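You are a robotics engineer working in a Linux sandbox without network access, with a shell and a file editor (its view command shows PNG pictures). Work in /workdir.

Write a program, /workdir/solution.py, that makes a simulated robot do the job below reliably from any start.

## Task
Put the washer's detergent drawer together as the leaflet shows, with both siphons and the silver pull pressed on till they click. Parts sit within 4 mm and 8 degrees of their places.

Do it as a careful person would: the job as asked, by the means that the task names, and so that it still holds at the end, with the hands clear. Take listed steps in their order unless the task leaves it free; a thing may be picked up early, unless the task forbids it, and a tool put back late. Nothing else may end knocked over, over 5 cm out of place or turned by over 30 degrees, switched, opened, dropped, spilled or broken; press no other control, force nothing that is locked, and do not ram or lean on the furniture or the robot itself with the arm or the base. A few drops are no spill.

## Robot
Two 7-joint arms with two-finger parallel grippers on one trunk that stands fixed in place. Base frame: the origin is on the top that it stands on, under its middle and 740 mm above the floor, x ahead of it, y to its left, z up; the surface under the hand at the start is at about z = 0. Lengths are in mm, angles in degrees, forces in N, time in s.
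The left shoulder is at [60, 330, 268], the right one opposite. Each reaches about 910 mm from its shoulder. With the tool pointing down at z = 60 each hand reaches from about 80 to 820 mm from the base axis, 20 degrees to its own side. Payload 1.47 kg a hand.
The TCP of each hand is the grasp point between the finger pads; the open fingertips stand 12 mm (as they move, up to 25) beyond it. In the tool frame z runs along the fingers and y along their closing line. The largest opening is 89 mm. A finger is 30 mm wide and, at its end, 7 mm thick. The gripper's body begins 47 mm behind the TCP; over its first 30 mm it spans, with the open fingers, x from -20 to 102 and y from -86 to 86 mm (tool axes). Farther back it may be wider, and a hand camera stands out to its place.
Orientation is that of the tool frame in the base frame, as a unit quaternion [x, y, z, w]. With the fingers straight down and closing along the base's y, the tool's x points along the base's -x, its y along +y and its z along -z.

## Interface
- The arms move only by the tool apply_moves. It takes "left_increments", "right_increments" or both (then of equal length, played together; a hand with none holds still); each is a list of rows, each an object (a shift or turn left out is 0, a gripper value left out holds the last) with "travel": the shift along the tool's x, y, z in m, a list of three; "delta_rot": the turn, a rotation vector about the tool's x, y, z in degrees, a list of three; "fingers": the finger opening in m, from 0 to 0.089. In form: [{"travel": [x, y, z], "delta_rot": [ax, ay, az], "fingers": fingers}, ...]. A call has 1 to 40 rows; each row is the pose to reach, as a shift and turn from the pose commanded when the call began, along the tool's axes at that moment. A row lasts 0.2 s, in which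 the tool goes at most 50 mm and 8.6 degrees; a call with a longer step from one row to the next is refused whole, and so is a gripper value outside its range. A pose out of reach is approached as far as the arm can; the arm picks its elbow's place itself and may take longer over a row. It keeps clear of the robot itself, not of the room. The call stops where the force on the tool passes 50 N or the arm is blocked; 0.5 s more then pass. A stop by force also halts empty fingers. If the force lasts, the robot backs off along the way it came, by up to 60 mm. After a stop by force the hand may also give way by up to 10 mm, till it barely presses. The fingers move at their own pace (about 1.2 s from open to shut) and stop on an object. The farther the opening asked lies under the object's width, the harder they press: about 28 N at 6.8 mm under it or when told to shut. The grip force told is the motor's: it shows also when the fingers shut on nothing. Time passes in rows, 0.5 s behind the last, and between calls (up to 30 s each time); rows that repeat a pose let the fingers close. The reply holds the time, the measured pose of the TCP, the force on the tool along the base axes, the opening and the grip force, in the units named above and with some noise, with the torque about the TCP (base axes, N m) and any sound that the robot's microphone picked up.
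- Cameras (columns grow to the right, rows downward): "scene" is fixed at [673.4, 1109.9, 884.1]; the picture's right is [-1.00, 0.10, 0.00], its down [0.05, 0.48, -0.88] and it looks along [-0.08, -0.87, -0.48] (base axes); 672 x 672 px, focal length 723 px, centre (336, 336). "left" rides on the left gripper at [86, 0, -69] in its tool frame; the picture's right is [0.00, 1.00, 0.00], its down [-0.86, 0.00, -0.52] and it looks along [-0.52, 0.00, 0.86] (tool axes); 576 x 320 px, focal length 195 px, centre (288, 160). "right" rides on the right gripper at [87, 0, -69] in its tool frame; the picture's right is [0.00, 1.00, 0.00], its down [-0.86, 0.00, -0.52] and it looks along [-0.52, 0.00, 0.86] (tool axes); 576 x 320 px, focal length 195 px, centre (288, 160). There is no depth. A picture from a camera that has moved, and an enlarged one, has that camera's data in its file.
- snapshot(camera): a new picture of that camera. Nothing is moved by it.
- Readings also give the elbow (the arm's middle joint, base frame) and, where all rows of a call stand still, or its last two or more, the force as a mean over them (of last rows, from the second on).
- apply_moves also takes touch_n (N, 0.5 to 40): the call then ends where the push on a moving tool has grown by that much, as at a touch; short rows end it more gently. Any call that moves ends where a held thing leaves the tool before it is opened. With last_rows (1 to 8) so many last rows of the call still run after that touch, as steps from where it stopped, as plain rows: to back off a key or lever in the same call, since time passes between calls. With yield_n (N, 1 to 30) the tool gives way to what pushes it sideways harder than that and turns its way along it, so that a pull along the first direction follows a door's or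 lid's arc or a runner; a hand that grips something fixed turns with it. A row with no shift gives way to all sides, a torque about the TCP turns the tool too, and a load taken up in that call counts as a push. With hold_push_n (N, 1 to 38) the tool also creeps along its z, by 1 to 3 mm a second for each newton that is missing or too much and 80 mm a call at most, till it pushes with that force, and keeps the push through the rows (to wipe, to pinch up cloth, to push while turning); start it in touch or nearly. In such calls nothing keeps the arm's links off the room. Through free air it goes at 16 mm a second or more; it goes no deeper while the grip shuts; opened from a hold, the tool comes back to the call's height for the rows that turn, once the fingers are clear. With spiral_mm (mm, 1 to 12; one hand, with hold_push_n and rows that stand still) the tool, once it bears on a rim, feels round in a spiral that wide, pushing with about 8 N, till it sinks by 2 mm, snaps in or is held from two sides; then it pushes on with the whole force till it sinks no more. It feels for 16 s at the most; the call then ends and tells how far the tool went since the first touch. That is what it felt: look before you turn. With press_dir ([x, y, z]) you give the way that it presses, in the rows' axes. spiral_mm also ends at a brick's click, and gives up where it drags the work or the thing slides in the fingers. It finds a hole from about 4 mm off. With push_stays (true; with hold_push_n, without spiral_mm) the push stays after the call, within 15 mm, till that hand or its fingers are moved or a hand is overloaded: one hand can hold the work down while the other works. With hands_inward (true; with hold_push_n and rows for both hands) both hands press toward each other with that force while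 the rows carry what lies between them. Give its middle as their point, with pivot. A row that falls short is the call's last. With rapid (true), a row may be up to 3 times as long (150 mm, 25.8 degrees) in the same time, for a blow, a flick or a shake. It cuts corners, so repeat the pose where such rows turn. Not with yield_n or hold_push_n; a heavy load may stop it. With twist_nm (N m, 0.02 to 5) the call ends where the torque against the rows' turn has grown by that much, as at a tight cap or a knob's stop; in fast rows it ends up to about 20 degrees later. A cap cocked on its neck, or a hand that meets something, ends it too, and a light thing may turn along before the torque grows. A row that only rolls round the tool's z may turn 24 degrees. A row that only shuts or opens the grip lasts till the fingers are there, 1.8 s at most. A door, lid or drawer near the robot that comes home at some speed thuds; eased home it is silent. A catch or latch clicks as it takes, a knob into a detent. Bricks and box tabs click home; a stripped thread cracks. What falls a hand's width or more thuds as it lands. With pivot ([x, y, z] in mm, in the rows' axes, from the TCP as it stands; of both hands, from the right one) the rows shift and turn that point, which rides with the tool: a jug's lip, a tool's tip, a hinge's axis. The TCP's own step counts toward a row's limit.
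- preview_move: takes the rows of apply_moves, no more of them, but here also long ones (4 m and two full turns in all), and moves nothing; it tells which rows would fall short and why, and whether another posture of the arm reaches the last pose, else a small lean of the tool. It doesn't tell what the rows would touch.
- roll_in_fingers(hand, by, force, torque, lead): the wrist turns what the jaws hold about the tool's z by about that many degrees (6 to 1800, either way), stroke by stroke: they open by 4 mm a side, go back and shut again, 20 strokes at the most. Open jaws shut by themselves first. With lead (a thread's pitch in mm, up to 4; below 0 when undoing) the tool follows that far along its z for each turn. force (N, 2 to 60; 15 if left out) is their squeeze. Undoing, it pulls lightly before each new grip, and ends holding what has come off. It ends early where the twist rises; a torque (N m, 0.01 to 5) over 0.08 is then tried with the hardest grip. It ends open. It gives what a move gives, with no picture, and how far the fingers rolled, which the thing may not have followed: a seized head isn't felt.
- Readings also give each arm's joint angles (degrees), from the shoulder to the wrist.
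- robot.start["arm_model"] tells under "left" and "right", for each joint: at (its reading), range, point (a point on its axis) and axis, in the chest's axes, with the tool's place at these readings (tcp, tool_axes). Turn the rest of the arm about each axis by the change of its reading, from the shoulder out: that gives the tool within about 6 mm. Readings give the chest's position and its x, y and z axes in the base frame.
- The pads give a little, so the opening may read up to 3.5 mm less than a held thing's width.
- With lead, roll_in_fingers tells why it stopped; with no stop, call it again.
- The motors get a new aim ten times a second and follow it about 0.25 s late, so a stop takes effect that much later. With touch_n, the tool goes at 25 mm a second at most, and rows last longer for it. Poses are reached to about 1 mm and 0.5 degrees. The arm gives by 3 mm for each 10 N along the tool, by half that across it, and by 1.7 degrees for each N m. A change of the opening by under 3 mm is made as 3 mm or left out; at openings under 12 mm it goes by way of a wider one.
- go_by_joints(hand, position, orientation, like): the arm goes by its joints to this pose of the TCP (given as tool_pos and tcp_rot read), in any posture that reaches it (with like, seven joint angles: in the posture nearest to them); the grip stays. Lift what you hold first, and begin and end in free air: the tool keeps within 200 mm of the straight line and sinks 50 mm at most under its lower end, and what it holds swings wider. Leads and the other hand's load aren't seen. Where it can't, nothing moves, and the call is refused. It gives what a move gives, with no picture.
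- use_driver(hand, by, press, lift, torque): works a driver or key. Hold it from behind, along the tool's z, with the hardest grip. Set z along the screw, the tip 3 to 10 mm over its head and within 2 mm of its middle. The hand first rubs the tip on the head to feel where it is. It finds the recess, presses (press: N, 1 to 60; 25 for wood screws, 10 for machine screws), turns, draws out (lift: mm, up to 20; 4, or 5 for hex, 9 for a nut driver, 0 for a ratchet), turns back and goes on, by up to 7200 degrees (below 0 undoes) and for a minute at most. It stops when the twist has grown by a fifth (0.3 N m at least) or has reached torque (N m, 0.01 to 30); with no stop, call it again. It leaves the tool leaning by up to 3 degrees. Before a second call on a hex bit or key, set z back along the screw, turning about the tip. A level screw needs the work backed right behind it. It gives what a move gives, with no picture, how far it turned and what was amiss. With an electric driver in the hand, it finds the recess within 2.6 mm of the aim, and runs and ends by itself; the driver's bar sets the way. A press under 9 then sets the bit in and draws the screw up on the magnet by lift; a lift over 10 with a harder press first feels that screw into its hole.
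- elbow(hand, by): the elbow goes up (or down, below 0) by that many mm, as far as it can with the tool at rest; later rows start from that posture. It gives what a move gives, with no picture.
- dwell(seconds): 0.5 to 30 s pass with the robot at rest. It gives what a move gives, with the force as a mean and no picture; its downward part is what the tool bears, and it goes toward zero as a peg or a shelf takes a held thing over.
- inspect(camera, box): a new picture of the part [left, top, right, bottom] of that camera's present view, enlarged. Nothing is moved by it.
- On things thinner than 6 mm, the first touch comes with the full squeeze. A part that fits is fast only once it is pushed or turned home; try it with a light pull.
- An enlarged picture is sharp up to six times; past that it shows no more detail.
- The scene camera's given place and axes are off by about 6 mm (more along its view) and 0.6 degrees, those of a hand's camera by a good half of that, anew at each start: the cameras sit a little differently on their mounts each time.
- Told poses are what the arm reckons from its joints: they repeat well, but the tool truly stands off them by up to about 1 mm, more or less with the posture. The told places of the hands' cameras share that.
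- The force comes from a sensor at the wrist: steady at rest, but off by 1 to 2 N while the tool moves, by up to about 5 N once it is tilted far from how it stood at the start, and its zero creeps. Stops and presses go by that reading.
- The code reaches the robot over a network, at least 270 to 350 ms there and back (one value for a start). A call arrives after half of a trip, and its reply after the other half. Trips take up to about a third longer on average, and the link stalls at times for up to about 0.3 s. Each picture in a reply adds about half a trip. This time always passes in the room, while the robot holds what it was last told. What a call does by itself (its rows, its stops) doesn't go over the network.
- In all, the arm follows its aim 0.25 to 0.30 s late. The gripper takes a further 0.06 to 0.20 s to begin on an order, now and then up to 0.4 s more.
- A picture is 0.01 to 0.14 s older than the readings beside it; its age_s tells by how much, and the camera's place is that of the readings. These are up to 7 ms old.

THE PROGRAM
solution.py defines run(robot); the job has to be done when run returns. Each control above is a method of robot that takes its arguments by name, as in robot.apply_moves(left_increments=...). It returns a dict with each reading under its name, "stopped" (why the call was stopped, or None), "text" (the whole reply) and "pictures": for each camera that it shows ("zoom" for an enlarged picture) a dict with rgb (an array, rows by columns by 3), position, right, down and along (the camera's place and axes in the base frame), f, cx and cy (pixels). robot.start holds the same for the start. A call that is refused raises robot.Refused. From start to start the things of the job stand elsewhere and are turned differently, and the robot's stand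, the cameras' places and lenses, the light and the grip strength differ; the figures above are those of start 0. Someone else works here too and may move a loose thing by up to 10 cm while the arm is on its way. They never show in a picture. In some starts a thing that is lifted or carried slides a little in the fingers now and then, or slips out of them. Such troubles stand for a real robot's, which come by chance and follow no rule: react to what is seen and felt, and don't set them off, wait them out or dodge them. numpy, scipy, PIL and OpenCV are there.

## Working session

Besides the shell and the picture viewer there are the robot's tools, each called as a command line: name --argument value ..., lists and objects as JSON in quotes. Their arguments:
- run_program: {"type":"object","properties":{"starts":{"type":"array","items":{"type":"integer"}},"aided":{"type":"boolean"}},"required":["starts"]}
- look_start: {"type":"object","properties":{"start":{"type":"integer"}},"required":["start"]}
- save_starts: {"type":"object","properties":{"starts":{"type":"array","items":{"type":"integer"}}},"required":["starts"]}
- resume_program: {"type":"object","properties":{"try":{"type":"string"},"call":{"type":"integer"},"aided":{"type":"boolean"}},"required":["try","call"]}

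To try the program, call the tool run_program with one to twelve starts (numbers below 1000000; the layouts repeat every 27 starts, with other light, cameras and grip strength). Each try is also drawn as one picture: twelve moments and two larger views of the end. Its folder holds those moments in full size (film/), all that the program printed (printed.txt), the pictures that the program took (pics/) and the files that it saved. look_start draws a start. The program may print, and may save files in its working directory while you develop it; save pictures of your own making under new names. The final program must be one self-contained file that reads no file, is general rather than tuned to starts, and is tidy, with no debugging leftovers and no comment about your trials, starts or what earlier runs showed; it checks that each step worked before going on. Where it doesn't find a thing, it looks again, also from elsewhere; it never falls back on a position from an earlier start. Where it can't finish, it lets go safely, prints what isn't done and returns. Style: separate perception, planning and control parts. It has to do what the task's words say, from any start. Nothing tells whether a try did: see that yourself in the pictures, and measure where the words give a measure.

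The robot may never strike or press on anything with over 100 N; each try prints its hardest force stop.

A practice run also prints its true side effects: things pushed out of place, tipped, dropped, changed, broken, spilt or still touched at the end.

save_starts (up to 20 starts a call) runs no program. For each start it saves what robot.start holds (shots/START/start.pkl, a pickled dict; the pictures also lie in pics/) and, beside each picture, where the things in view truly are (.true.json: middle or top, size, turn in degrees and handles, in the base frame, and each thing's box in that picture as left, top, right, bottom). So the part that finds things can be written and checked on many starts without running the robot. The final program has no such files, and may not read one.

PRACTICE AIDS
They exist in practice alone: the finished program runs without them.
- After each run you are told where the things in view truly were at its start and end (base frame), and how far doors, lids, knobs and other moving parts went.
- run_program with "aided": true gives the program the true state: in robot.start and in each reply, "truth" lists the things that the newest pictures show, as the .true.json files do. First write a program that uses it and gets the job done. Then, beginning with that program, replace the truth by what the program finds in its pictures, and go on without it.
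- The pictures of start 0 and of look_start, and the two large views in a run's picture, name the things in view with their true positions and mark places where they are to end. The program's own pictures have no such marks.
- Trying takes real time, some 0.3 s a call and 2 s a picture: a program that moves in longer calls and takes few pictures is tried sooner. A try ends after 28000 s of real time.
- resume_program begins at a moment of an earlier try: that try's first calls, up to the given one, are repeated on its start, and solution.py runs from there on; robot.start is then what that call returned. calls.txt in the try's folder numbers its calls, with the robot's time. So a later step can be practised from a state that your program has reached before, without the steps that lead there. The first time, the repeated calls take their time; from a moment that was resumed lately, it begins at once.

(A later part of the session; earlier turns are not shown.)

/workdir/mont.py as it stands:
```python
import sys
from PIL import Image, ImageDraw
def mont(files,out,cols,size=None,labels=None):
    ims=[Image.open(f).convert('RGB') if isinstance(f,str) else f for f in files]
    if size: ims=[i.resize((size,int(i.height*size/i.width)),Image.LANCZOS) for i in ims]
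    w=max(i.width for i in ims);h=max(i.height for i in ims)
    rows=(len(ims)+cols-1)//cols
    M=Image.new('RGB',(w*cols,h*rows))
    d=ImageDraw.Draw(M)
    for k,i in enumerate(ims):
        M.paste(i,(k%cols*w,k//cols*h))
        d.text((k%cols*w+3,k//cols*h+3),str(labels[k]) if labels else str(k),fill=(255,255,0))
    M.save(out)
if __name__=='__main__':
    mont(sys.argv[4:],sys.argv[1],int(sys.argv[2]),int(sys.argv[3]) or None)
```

View /workdir/pics/m.png

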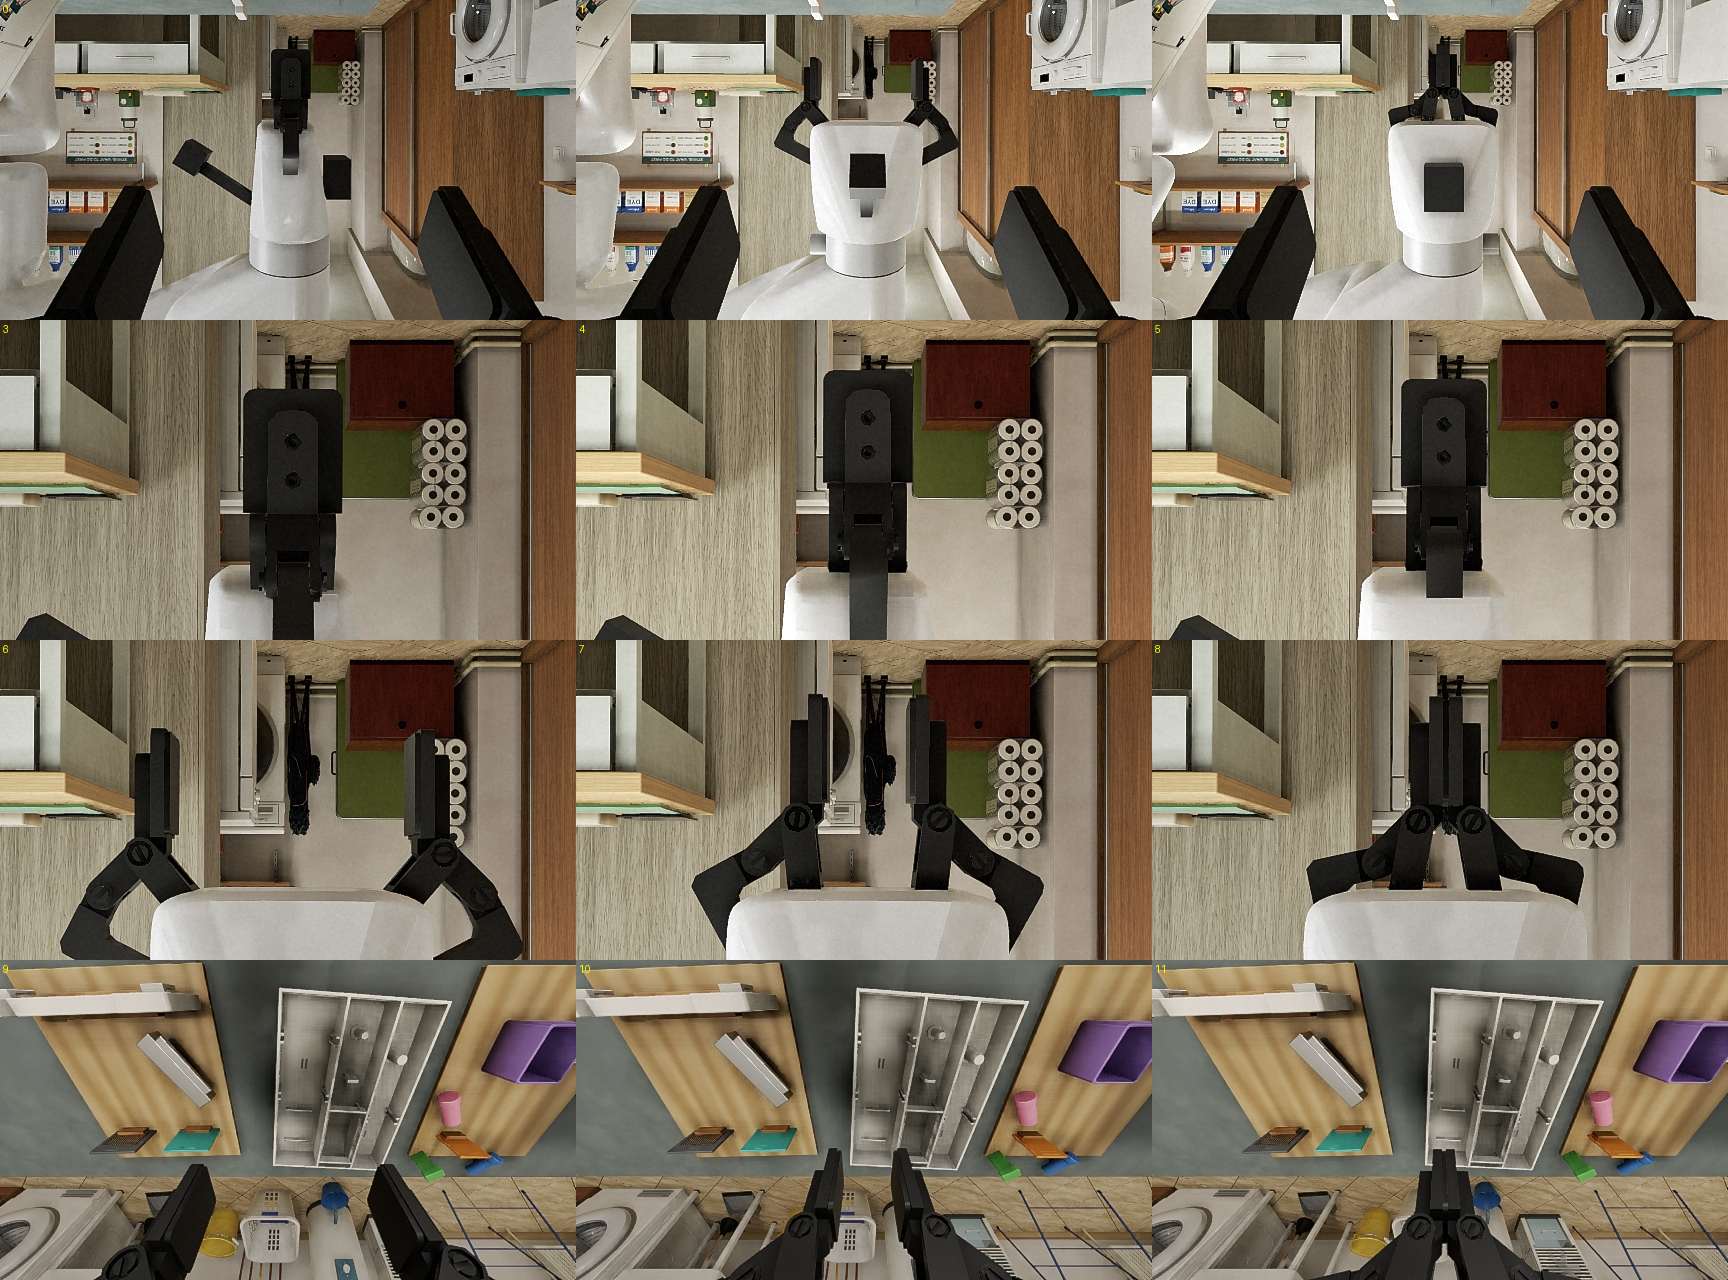

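```bash
mkdir -p /workdir/src; cd /workdir
cat > src/geom.py <<'E'
"""Assembles the washer's detergent drawer. Lengths are in mm, angles in degrees, poses are 4 x 4 matrices."""
import itertools
from dataclasses import dataclass, field

import cv2
import numpy as np
from scipy.spatial.transform import Rotation

cv2.setNumThreads(1)

# ======================================================================================================================
# Geometry
# ======================================================================================================================
X, Y, Z = np.eye(3)


def unit(v):
    v = np.asarray(v, float)
    return v / np.maximum(np.linalg.norm(v, axis=-1, keepdims=True), 1e-12)


def cross(a, b):
    return a[..., [1, 2, 0]] * b[..., [2, 0, 1]] - a[..., [2, 0, 1]] * b[..., [1, 2, 0]]


def turn(axis, angle=1.0):
    """Rotation matrix of the rotation vector axis * angle."""
    return Rotation.from_rotvec(np.asarray(axis, float) * angle, degrees=True).as_matrix()


def rotvec(rot):
    return Rotation.from_matrix(rot).as_rotvec(degrees=True)


def pose(position=(0, 0, 0), rot=None):
    out = np.eye(4)
    out[:3, 3] = position
    if rot is not None:
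        out[:3, :3] = rot
    return out


def inverse(t):
    return pose(-t[:3, :3].T @ t[:3, 3], t[:3, :3].T)


def apply(t, points):
    return np.asarray(points, float) @ t[:3, :3].T + t[:3, 3]


def shifted(t, by):
    return pose(t[:3, 3] + by, t[:3, :3])


def nudged(t, twist):
    """The pose shifted by twist[:3] and turned about its own origin by twist[3:], both in the outer frame."""
    return pose(t[:3, 3] + twist[:3], turn(twist[3:]) @ t[:3, :3])


def twist_between(a, b):
    return np.r_[b[:3, 3] - a[:3, 3], rotvec(b[:3, :3] @ a[:3, :3].T)]


def gap(a, b):
    """Distance and angle between two poses."""
    twist = twist_between(a, b)
    return np.linalg.norm(twist[:3]), np.linalg.norm(twist[3:])


def yaw_of(t):
    return np.degrees(np.arctan2(t[1, 0], t[0, 0]))


class Box:
    """A block given by its extents, with edges rounded by `bevel`, optionally placed by a pose."""

    def __init__(self, xs, ys, zs, bevel=0.3, at=None):
        limits = np.sort(np.array([xs, ys, zs], float), axis=1)
        self.half = (limits[:, 1] - limits[:, 0]) / 2
        self.frame = (np.eye(4) if at is None else at) @ pose(limits.mean(axis=1))
        self.bevel = min(bevel, self.half.min())

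    def planes(self):
        normals = np.vstack([self.frame[:3, :3].T, -self.frame[:3, :3].T])
        return normals, normals @ self.frame[:3, 3] + np.tile(self.half, 2)

    def distance(self, points):
        over = np.abs(apply(inverse(self.frame), points)) - self.half
        return np.linalg.norm(np.maximum(over, 0), axis=-1) + np.minimum(over.max(axis=-1), 0)

    def skin(self, step):
        axes = [np.linspace(-h, h, int(np.ceil(2 * h / step)) + 1) for h in self.half]
        grid = np.stack(np.meshgrid(*axes), -1).reshape(-1, 3)
        return apply(self.frame, grid[(np.abs(grid) >= self.half - 1e-6).any(axis=1)])

    def edges(self, step):
        """Rows of: centre of the rounding, tangent, both faces' normals, radius, limb side (0 for a true edge)."""
        rows, axes, r = [], self.frame[:3, :3].T, self.bevel
        for k, (a, b) in itertools.product(range(3), itertools.product((-1, 1), repeat=2)):
            i, j = (k + 1) % 3, (k + 2) % 3
            count = int(2 * self.half[k] / step + 0.77)
            for s in ((np.arange(count) + 0.5) / max(count, 1) * 2 - 1) * (self.half[k] - r):
                centre = s * axes[k] + a * (self.half[i] - r) * axes[i] + b * (self.half[j] - r) * axes[j]
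                rows.append(np.r_[self.frame[:3, 3] + centre, axes[k], a * axes[i], b * axes[j], r, 0])
        return rows


class Rod:
    """An upright cylinder."""

    def __init__(self, x, y, radius, zs, bevel=0.3):
        self.centre = np.array([x, y, np.mean(zs)])
        self.radius, self.half, self.bevel = radius, abs(zs[1] - zs[0]) / 2, bevel

    @staticmethod
    def _ring(count):
        angles = np.arange(count) * 2 * np.pi / count
        return np.c_[np.cos(angles), np.sin(angles), 0 * angles]

    def planes(self):
        normals = np.vstack([self._ring(12), Z, -Z])
        return normals, normals @ self.centre + np.r_[np.full(12, 0.965 * self.radius), self.half, self.half]

    def distance(self, points):
        d = points - self.centre
        over = np.stack([np.hypot(d[..., 0], d[..., 1]) - self.radius, np.abs(d[..., 2]) - self.half], -1)
        return np.linalg.norm(np.maximum(over, 0), axis=-1) + np.minimum(over.max(axis=-1), 0)

    def skin(self, step):
        ring = self._ring(max(8, int(2 * np.pi * self.radius / step))) * self.radius
        heights = np.linspace(-self.half, self.half, int(np.ceil(2 * self.half / step)) + 1)
        return self.centre + np.vstack([ring + h * Z for h in heights] + [self.half * Z, -self.half * Z])

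    def edges(self, step):
        rows, r = [], self.bevel
        for out, end in itertools.product(self._ring(2 * int(np.pi * self.radius / step + 3.77)), (-1, 1)):
            centre = self.centre + (self.radius - r) * out + end * (self.half - r) * Z
            rows.append(np.r_[centre, cross(Z, out), out, end * Z, r, 0])
        count = int(2 * self.half / step + 0.77)
        for s, side in itertools.product(((np.arange(count) + 0.5) / count * 2 - 1) * (self.half - r), (-1, 1)):
            rows.append(np.r_[self.centre + s * Z, Z, X, Y, self.radius, side])
        return rows


class Shape:
    """A union of convex solids."""

    def __init__(self, solids, step=3.0):
        self.solids, self.step = solids, step
        planes = [s.planes() for s in solids]
        self.normals = np.vstack([n for n, _ in planes]).astype(np.float32)
        self.offsets = np.concatenate([d for _, d in planes]).astype(np.float32)
        self.first_plane = np.cumsum([0] + [len(d) for _, d in planes[:-1]])
        self.skin = np.vstack([s.skin(6.0) for s in solids])
        self.low, self.high = self.skin.min(axis=0), self.skin.max(axis=0)
        self.middle = (self.low + self.high) / 2
        self.radius = np.linalg.norm(self.skin - self.middle, axis=1).max()
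        self._edges = None

    def distance(self, points):
        return np.min([s.distance(points) for s in self.solids], axis=0)

    @property
    def edges(self):
        """Samples of the convex edges and round limbs that lie on the union's surface."""
        if self._edges is None:
            rows = np.array([row for s in self.solids for row in s.edges(self.step)])
            centre, n1, n2, r, limb = rows[:, :3], rows[:, 6:9], rows[:, 9:12], rows[:, 12:13], rows[:, 13] != 0
            corner = centre + r * (n1 + n2)
            beside = [corner + 0.1 * (a * n1 + b * n2) for a, b in ((1, 1), (1, -1), (-1, 1))]
            free = np.all([self.distance(p) > 0 for p in beside], axis=0)
            self._edges = rows[np.where(limb, self.distance(centre + (r + 0.1) * X) > 0, free)]
        return self._edges

    def pierced(self, eye, points, beyond=False):
        """Whether the lines of sight from eye to the points (or on past them) pass through the shape."""
        room = self.offsets - self.normals @ eye.astype(np.float32)
        rate = (points - eye).astype(np.float32) @ self.normals.T
        with np.errstate(divide="ignore", invalid="ignore"):
            at = room / rate
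        enter = np.maximum.reduceat(np.where(rate < 0, at, 0), self.first_plane, axis=1)
        leave = np.minimum.reduceat(np.where(rate >= 0, at, np.inf), self.first_plane, axis=1)
        return (np.maximum(enter, 0) < np.minimum(leave, np.inf if beyond else 1)).any(axis=1)

    def visible_edges(self, eye):
        """Points, tangents and outward directions of the edges seen from eye, and which of them are outline."""
        e = self.edges
        centre, tangent, n1, n2, r, side = e[:, :3], e[:, 3:6], e[:, 6:9], e[:, 9:12], e[:, 12:13], e[:, 13]
        sight = unit(eye - centre)
        across = unit(cross(tangent, sight))
        f1, f2, limb = (n1 * sight).sum(1), (n2 * sight).sum(1), side != 0
        across *= np.where(limb, side, np.sign((across * (n1 + n2)).sum(1)))[:, None]
        contour = limb | (f1 * f2 < 0)
        points = centre + r * np.where(contour[:, None], across, unit(n1 + n2))
        probe = np.where(limb[:, None], centre + (r + 0.2) * across, centre + (r + 0.1) * (n1 + n2))
        index = np.flatnonzero((limb | (np.maximum(f1, f2) > 0)) & (np.abs((tangent * sight).sum(1)) < 0.97))
        index = index[~self.pierced(eye, probe[index])]
        outline = contour[index] & ~self.pierced(eye, probe[index] + 0.6 * across[index], beyond=True)
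        return points[index], tangent[index], across[index], outline, index
E
cat > dev.py <<'E'
import pickle,glob,sys,json
import numpy as np, cv2
from PIL import Image, ImageDraw
np.set_printoptions(precision=2,suppress=True,linewidth=200)
exec(open('src/geom.py').read())
class V:
    def __init__(s,f,cal=None):
        z,s.truth=pickle.load(open(f,'rb')); s.name=f
        s.rgb=z['rgb']; s.f=z['f']; s.c=np.array([z['cx'],z['cy']])-0.5
        s.told=pose(z['position'],Rotation.from_matrix(np.c_[z['right'],z['down'],z['along']]).as_matrix())
        s.cam=s.told if cal is None else s.told@cal
        s.img=cv2.GaussianBlur(s.rgb.astype(np.float32),(0,0),0.8)
    def project(s,P):
        q=apply(inverse(s.cam),P); return s.c+s.f*q[...,:2]/q[...,2:]
def match(v,shape,T,sig):
    eye=apply(inverse(T),v.cam[:3,3])
    P,t,o,outl,idx=shape.visible_edges(eye)
    W=apply(T,P); u=v.project(W); tt=unit(v.project(W+0.1*t@T[:3,:3].T)-u); n=np.c_[-tt[:,1],tt[:,0]]
    ok=(u[:,0]>5)&(u[:,0]<570)&(u[:,1]>5)&(u[:,1]<314)
    u,n,tt,idx=u[ok],n[ok],tt[ok],idx[ok]
    if len(u)==0: return idx,u,n,np.zeros(0)
    L=int(2.5*sig+3); s=np.arange(-L,L+1)
    pr=0
    for k in (-2,0,2):
        m=(u[:,None]+s[None,:,None]*n[:,None]+k*tt[:,None]).astype(np.float32)
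        pr=pr+cv2.remap(v.img,m[...,0],m[...,1],cv2.INTER_LINEAR,borderMode=cv2.BORDER_REPLICATE)/3
    g=np.linalg.norm(pr[:,2:]-pr[:,:-2],axis=2)/2; s=s[1:-1]
    pk=np.zeros_like(g); pk[:,1:-1]=g[:,1:-1]*((g[:,1:-1]>=g[:,2:])&(g[:,1:-1]>g[:,:-2]))
    sc=pk/(pk+15)*np.exp(-s**2/2/sig**2)
    j=np.clip(sc.argmax(1),1,len(s)-2); i=np.arange(len(j))
    a,b,c=g[i,j-1],g[i,j],g[i,j+1]
    off=s[j]+np.clip(0.5*(a-c)/np.minimum(a-2*b+c,-1e-3),-1,1)
    w=pk[i,j]/(pk[i,j]+15)*(pk[i,j]>3)*(pr[i,j+1].sum(1)>60)
    return idx,u+off[:,None]*n,n,w
def pts(shape,T,v,idx):
    eye=apply(inverse(T),v.cam[:3,3]); e=shape.edges[idx]
    centre, tangent, n1, n2, r, side = e[:, :3], e[:, 3:6], e[:, 6:9], e[:, 9:12], e[:, 12:13], e[:, 13]
    sight = unit(eye - centre); across = unit(cross(tangent, sight))
    f1, f2, limb = (n1 * sight).sum(1), (n2 * sight).sum(1), side != 0
    across *= np.where(limb, side, np.sign((across * (n1 + n2)).sum(1)))[:, None]
    contour = limb | (f1 * f2 < 0)
    return apply(T,centre + r * np.where(contour[:, None], across, unit(n1 + n2)))
def overlay(v,items,scale=2):
    im=cv2.resize(v.rgb,None,fx=scale,fy=scale,interpolation=cv2.INTER_CUBIC)
    for shape,T in items:
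        P,t,o,outl,idx=shape.visible_edges(apply(inverse(T),v.cam[:3,3]))
        for u,ol in zip((v.project(apply(T,P))+.5)*scale-.5,outl):
            if abs(u).max()<5000: cv2.circle(im,tuple(int(x) for x in np.round(u*16)),14,(255,0,0) if ol else (0,255,255),-1,cv2.LINE_AA,4)
    return Image.fromarray(im)
def ortho(v,T,xs,ys,s=5,grid=10):
    """rectify onto the xy plane of T"""
    gx,gy=np.meshgrid(np.arange(xs[0],xs[1],1/s),np.arange(ys[1],ys[0],-1/s))
    u=v.project(apply(T,np.stack([gx,gy,0*gx],-1))).astype(np.float32)
    return cv2.remap(v.rgb,u[...,0],u[...,1],cv2.INTER_CUBIC)
def gridded(im,xs,ys,s=5,grid=10):
    im=Image.fromarray(im); d=ImageDraw.Draw(im,'RGBA')
    for x in range(int(np.ceil(xs[0]/grid))*grid,int(xs[1]),grid):
        d.line([((x-xs[0])*s,0),((x-xs[0])*s,im.height)],fill=(255,0,0,70)); d.text(((x-xs[0])*s+2,2),str(x),fill=(255,0,0,255))
    for y in range(int(np.ceil(ys[0]/grid))*grid,int(ys[1]),grid):
        d.line([(0,(ys[1]-y)*s),(im.width,(ys[1]-y)*s)],fill=(255,0,0,70)); d.text((2,(ys[1]-y)*s+1),str(y),fill=(255,0,0,255))
    return im
from scipy.optimize import least_squares
def tw(x): return pose(x[:3],turn(x[3:6]))
def bundle(views,build,p0,T,cal=None,fit_cal=False,free=(),sigs=(6,3,2,1.5),view_sigma=(0.4,0.05),obj_sigma=(30,30,30,30,30,30),verbose=True):
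    """views: list of groups (lists of V sharing a pose)."""
    p=dict(p0); cal=np.eye(4) if cal is None else cal
    G=len(views); dv=np.zeros((G,6)); T0=T.copy()
    for sig in sigs:
        for it in range(2):
            sh=build(**p)
            for g,grp in enumerate(views):
                for v in grp: v.cam=v.told@cal@tw(dv[g])
            M=[[match(v,sh,T,sig) for v in grp] for grp in views]
            def res(sh,T,cal,dv,gs=None):
                out=[]
                for g,grp in enumerate(views):
                    for v,(idx,tg,n,w) in zip(grp,M[g]):
                        if gs is not None and g!=gs: out.append(None); continue
                        v.cam=v.told@cal@tw(dv[g])
                        out.append(((v.project(pts(sh,T,v,idx))-tg)*n).sum(1) if len(idx) else np.zeros(0))
                return out
            r0l=res(sh,T,cal,dv); r0=np.concatenate(r0l); w=np.concatenate([m[3] for g in M for m in g])
            J=[];pr=[];cur=[]
            E=np.eye(6)*1e-2
            for k in range(6): J.append((np.concatenate(res(sh,nudged(T,E[k]),cal,dv))-r0)/1e-2)
            pr+=list(obj_sigma); cur+=list(twist_between(T0,T))
            if fit_cal:
                for k in range(6): J.append((np.concatenate(res(sh,T,cal@tw(E[k]),dv))-r0)/1e-2)
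                pr+=[4,4,4,.5,.5,.5]; cur+=list(twist_between(np.eye(4),cal))
            for n in free:
                s2=build(**{**p,n:p[n]+1e-3})
                if len(s2.edges)!=len(sh.edges): s2=build(**{**p,n:p[n]-1e-3}); d=-1e-3
                else: d=1e-3
                J.append((np.concatenate(res(s2,T,cal,dv))-r0)/d); pr.append(2); cur.append(p[n]-p0[n])
            gi=np.concatenate([np.full(len(m[3]),g) for g,grp in enumerate(M) for m in grp])
            Jv=[(np.concatenate(res(sh,T,cal,dv+E[k]))-r0)/1e-2 for k in range(6)]
            for g in range(G):
                for k in range(6): J.append(Jv[k]*(gi==g)); pr.append(view_sigma[k//3]); cur.append(dv[g,k])
            J=np.array(J).T; P=1/np.array(pr)**2; cur=np.array(cur); x=np.zeros(len(P))
            for k in range(6):
                r=r0+J@x; ww=w/(1+(r/(0.5*sig))**2)/(0.7*sig)**2*0.3
                H=J.T@(J*ww[:,None])+np.diag(P)
                x=np.linalg.solve(H,-J.T@(ww*r0)-P*cur)
            T=nudged(T,x[:6]); o=6
            if fit_cal: cal=cal@tw(x[6:12]); o=12
            sd=np.sqrt(np.diag(np.linalg.inv(H)))
            sds={}
            for n in free: p[n]+=x[o]; sds[n]=sd[o]; o+=1
            dv+=x[o:].reshape(G,6)
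        if verbose>1: print(sig,np.median(np.abs(r[w>.3])))
    for g,grp in enumerate(views):
        for v in grp: v.cam=v.told@cal@tw(dv[g])
    if verbose:
        print('med res',np.median(np.abs(r[w>.3])),'T',T[:3,3],rotvec(T[:3,:3]),'cal',twist_between(np.eye(4),cal),'dv rms',dv.std(0))
        print(' '.join(f'{n}={p[n]:.2f}({sds[n]:.2f})' for n in free))
    return p,T,cal,dv
E
cat > t1.py <<'E'
exec(open('dev.py').read())
def rim(t=3,b=0.3):
    return Shape([Box((-85,85),(-115,-115+t),(0,40),b),Box((-85,85),(115-t,115),(0,40),b),Box((-85,-85+t),(-115+t,115-t),(0,40),b),Box((85-t,85),(-115+t,115-t),(0,40),b)])
G=[[V(f) for f in sorted(glob.glob(f'runs/008_start1/s{k:02d}_?.pkl'))] for k in range(11)]
T=pose((542,7,0),turn(Z,86))
p,T,cal,dv=bundle(G,rim,dict(t=3,b=.3),T,fit_cal=True,sigs=(12,12,8,5,3,2,1.5),free=(),verbose=2)
p,T,cal,dv=bundle(G,rim,dict(t=3,b=.3),T,cal,fit_cal=True,sigs=(3,2,1.5),free=('t',),verbose=2)
print(dv)
pickle.dump((T,cal,dv),open('cal8.pkl','wb'))
xs,ys=(-90,90),(-120,120)
ims=[]
for z in (40,3):
    st=np.array([ortho(v,T@pose((0,0,z)),xs,ys) for g in G for v in g]).astype(float); st[st.sum(-1)==0]=np.nan
    ims.append(gridded(np.nan_to_num(np.nanmedian(st,0)).astype(np.uint8),xs,ys))
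from mont import mont
mont(ims,'pics/m.png',2)
E
time python3 t1.py
```

```text
bash:  1638 Killed                     python3 t1.py

real	0m49.542s
user	0m15.658s
sys	0m16.552s
```

View /workdir/pics/m.png

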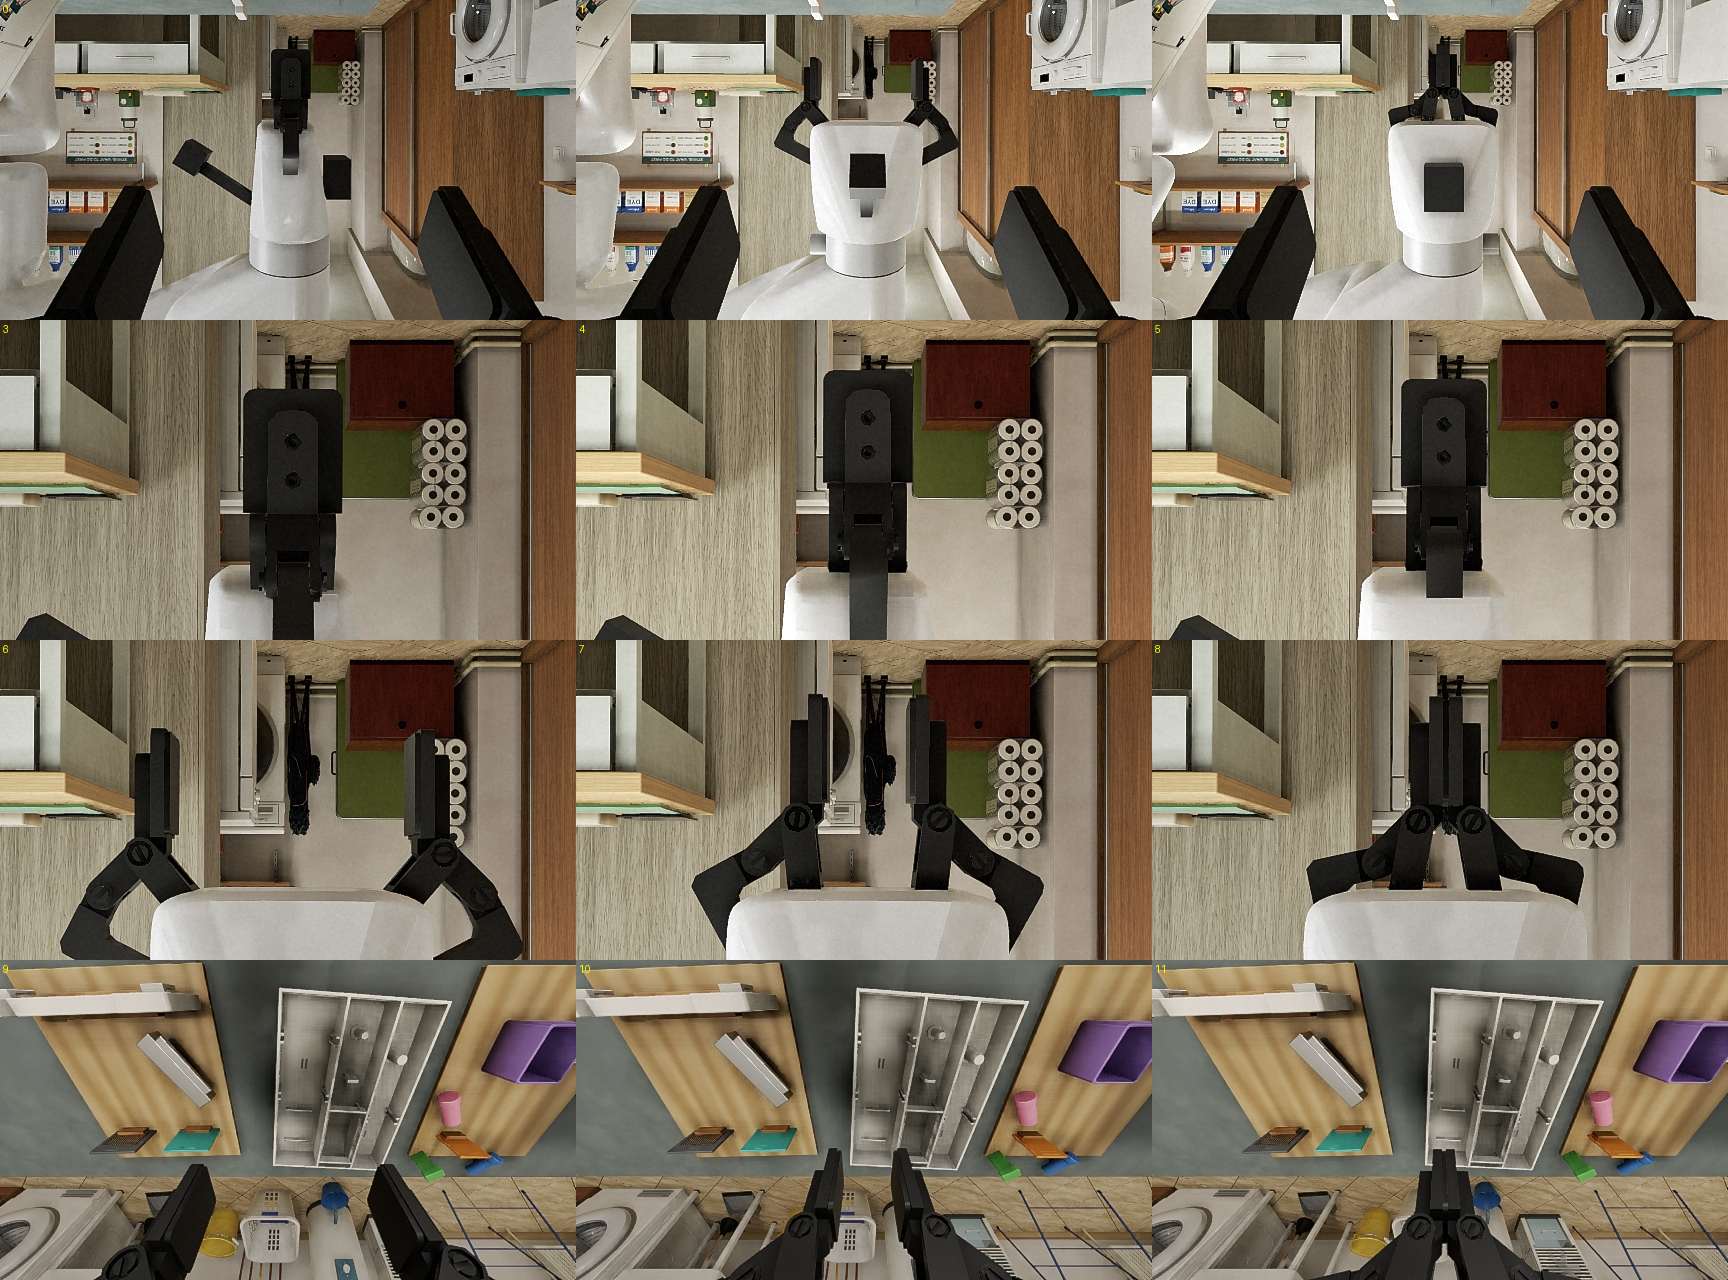

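```bash
cd /workdir; cat >> dev.py <<'E'
def medortho(views,T,xs,ys,s=5):
    st=np.array([ortho(v,T,xs,ys,s) for v in views]); st.sort(axis=0)
    n0=(st==0).sum(0); k=np.minimum(n0+(len(st)-n0)//2,len(st)-1)
    return gridded(np.take_along_axis(st,k[None],0)[0],xs,ys,s)
from mont import mont
E
python3 - <<'E'
s=open('/workdir/t1.py').read()
s=s[:s.index('ims=[]')]+"mont([medortho([v for g in G for v in g],T@pose((0,0,z)),xs,ys) for z in (40,3)],'pics/m.png',2)\n"
open('/workdir/t1.py','w').write(s)
E
time python3 t1.py
```

```text
12 2.6354843045409466
12 1.7076644198731823
8 0.718519451181417
5 0.4897449025223882
3 0.25280619832755724
2 0.20121995254892605
1.5 0.18573908106504894
med res 0.18573908106504894 T [540.86   7.18  -0.78] [ 0.08  0.   86.23] cal [-1.72 -4.29 -3.49  0.29  0.16 -0.14] dv rms [0.08 0.11 0.12 0.02 0.01 0.01]

3 0.25564649904974796
2 0.20441526024842424
1.5 0.1866379435573543
med res 0.1866379435573543 T [540.86   7.18  -0.78] [ 0.08  0.01 86.21] cal [-1.68 -4.31 -3.52  0.28  0.16 -0.13] dv rms [0.08 0.11 0.12 0.02 0.01 0.01]
t=2.96(0.02)
[[ 0.02 -0.08  0.17 -0.    0.   -0.01]
 [ 0.02 -0.15 -0.02 -0.03  0.   -0.01]
 [-0.11 -0.08  0.14 -0.01 -0.03 -0.01]
 [-0.02  0.08 -0.09 -0.01  0.01  0.  ]
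 [ 0.02  0.17 -0.19  0.04  0.01 -0.  ]
 [ 0.02  0.05  0.03 -0.01  0.03  0.01]
 [-0.11 -0.05  0.06  0.01 -0.01  0.01]
 [ 0.16 -0.04 -0.15 -0.02 -0.01  0.  ]
 [-0.02 -0.13  0.15 -0.    0.   -0.03]
 [-0.07  0.01 -0.01 -0.01 -0.01  0.02]
 [ 0.07  0.18 -0.12  0.04  0.01  0.02]]
real	0m18.609s
user	0m19.108s
sys	0m1.543s
```

View /workdir/pics/m.png

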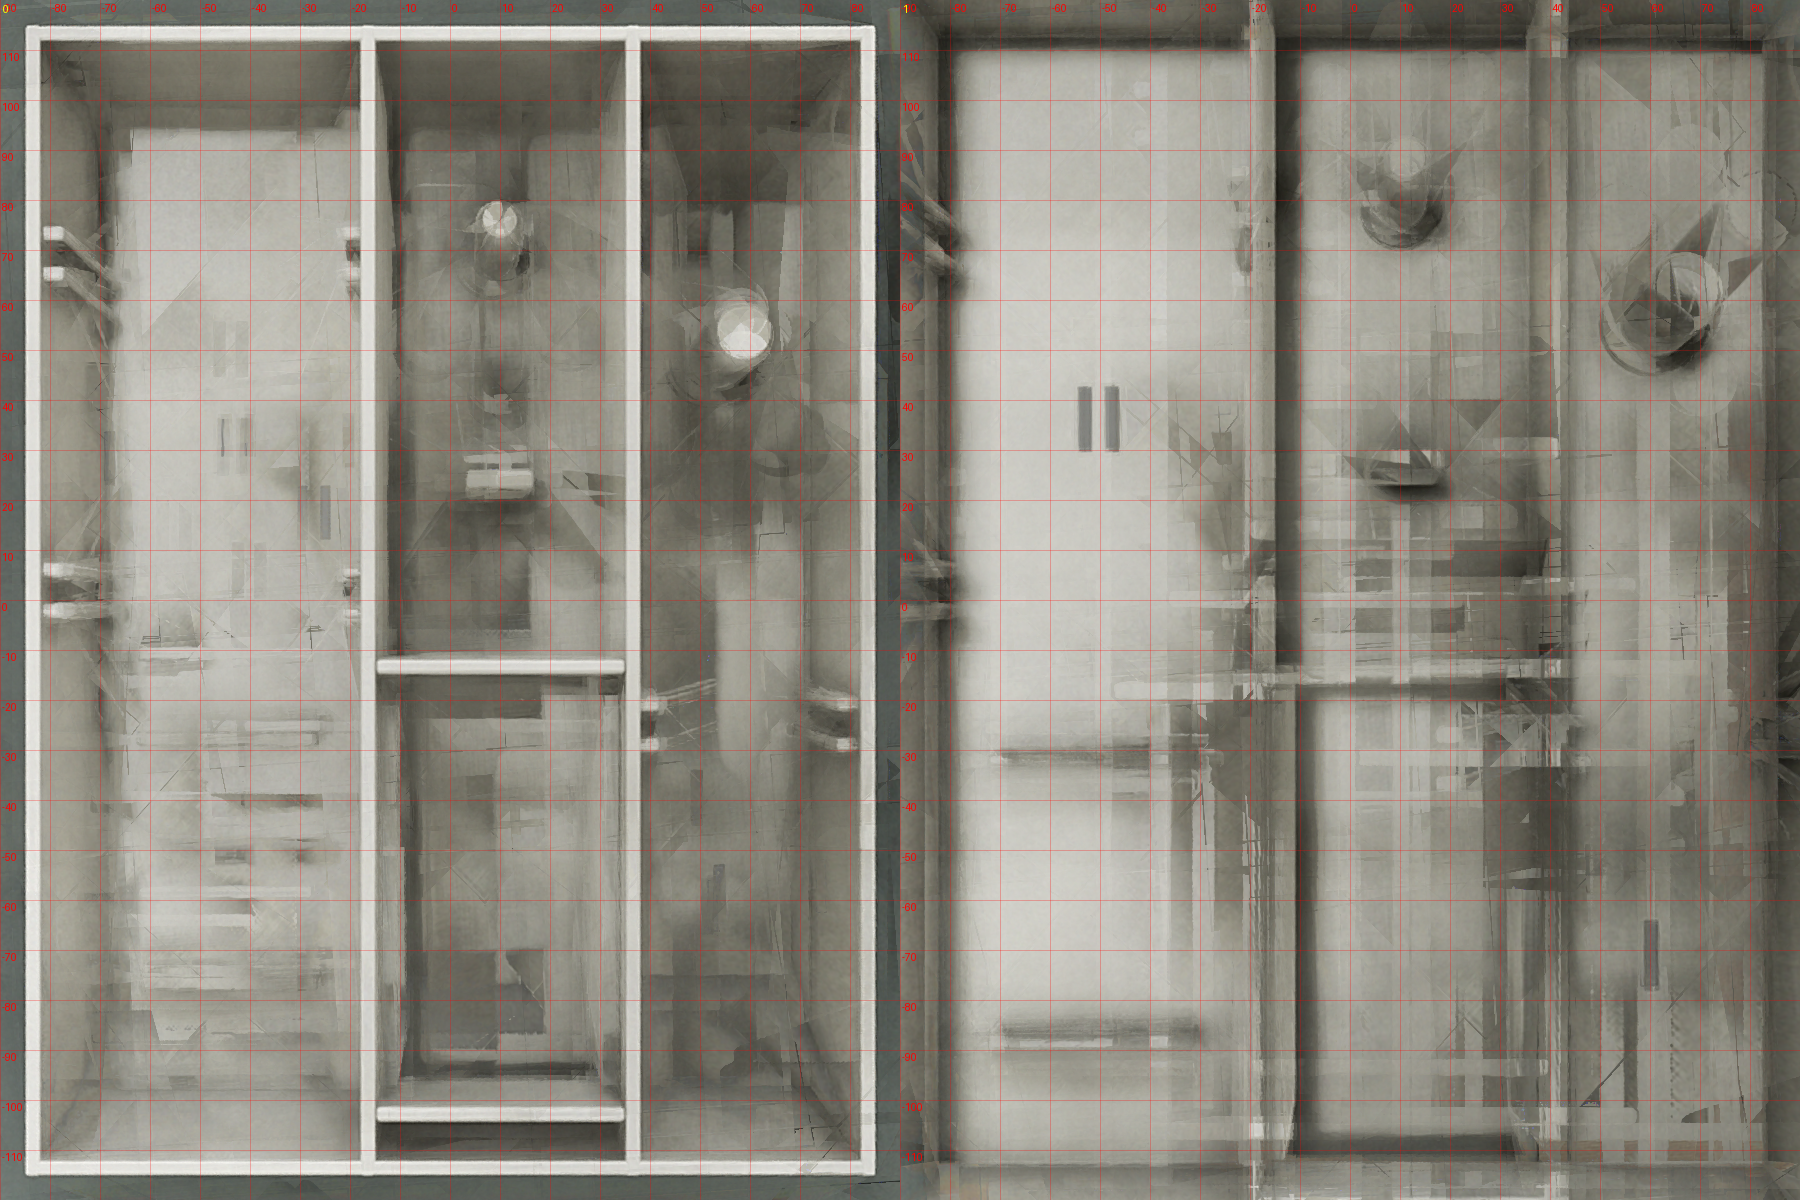

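```bash
cd /workdir; cat > t2.py <<'E'
exec(open('dev.py').read())
def shell(y1=70,y2=2,y3=-25,gap_=5.6,gt=2.5,gd=4.5,gh=38,c1=-102.5,c2=-13.5,ch=38,r1=-87,r2=-31,rt=2.5,rh=9,rl=20,lw=4,lz=29,lz0=25,
          bx=10,by=80,br=5.5,bh=32,bb=2,px=60,py=55,pr=7.5,ph=32,bfr=8.5,pfr=10.5,fh=6,tx=10,ty=25,tw_=7,tt=2,th=28,w1=-16.5,w2=36.5):
    t=3;b=.3
    S=[Box((-85,85),(-115,-115+t),(0,40),b),Box((-85,85),(115-t,115),(0,40),b),Box((-85,-85+t),(-115+t,115-t),(0,40),b),Box((85-t,85),(-115+t,115-t),(0,40),b),
       Box((-82,82),(-112,112),(0,3)),Box((w1-1.5,w1+1.5),(-112,112),(3,40)),Box((w2-1.5,w2+1.5),(-112,112),(3,40))]
    for y,(xa,xb) in ((y1,(-82,-18)),(y2,(-82,-18)),(y3,(38,82))):
        for s in (-1,1):
            for xs in ((xa,xa+gd),(xb-gd,xb)): S.append(Box(xs,(y+s*gap_/2,y+s*(gap_/2+gt)),(3,gh),.5))
    for c in (c1,c2): S.append(Box((-15,35),(c-1.5,c+1.5),(lz0,ch),.5))
    for r in (r1,r2): S.append(Box((-50-rl,-50+rl),(r-rt/2,r+rt/2),(3,rh),.5))
    S+=[Box((-15,-15+lw),(c1+1.5,c2-1.5),(3,lz)),Box((35-lw,35),(c1+1.5,c2-1.5),(3,lz))]
    S+=[Rod(bx,by,br,(3,bh),bb),Rod(px,py,pr,(3,ph),bb),Rod(bx,by,bfr,(3,fh)),Rod(px,py,pfr,(3,fh)),Box((tx-tw_,tx+tw_),(ty-tt,ty+tt),(3,th),.8)]
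    return Shape(S,2.0)
if __name__=='__main__':
    import inspect
    p0={k:v.default for k,v in inspect.signature(shell).parameters.items()}
    G=[[V(f) for f in sorted(glob.glob(f'runs/008_start1/s{k:02d}_?.pkl'))] for k in range(11)]
    T,cal,dv=pickle.load(open('cal8.pkl','rb'))
    p,T,cal,dv=bundle(G,shell,p0,T,cal,fit_cal=True,sigs=(4,3,2,1.5),free=list(p0),verbose=2)
    pickle.dump((T,cal,dv,p),open('cal8b.pkl','wb'))
    sh=shell(**p)
    mont([overlay(G[k][j],[(sh,T)],1.7) for k,j in ((7,0),(7,2),(4,1),(10,3))],'pics/m.png',2)
E
time python3 t2.py
```

```text
4 0.22064943348137728
3 0.1978906272098744
2 0.19036495588507182
1.5 0.18545385762894578
med res 0.18545385762894578 T [540.86   7.18  -0.8 ] [ 0.07  0.03 86.23] cal [-1.8  -4.36 -3.48  0.27  0.18 -0.14] dv rms [0.07 0.12 0.1  0.03 0.02 0.02]
y1=70.10(0.04) y2=2.09(0.03) y3=-24.95(0.03) gap_=5.28(0.05) gt=2.95(0.03) gd=3.88(0.02) gh=37.85(0.07) c1=-102.85(0.03) c2=-13.18(0.03) ch=39.84(0.06) r1=-85.19(0.05) r2=-30.59(0.04) rt=2.72(0.05) rh=11.90(0.09) rl=19.72(0.06) lw=3.97(0.03) lz=32.88(0.07) lz0=26.54(0.08) bx=10.04(0.04) by=77.97(0.05) br=4.92(0.04) bh=35.67(0.11) bb=4.98(0.17) px=60.06(0.04) py=54.97(0.05) pr=6.96(0.04) ph=35.62(0.11) bfr=8.46(0.06) pfr=10.46(0.06) fh=8.17(0.13) tx=10.00(0.05) ty=25.00(0.04) tw_=6.91(0.05) tt=2.00(0.03) th=32.04(0.11) w1=-16.46(0.02) w2=36.52(0.02)
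real	1m5.416s
user	1m11.896s
sys	0m0.855s
```

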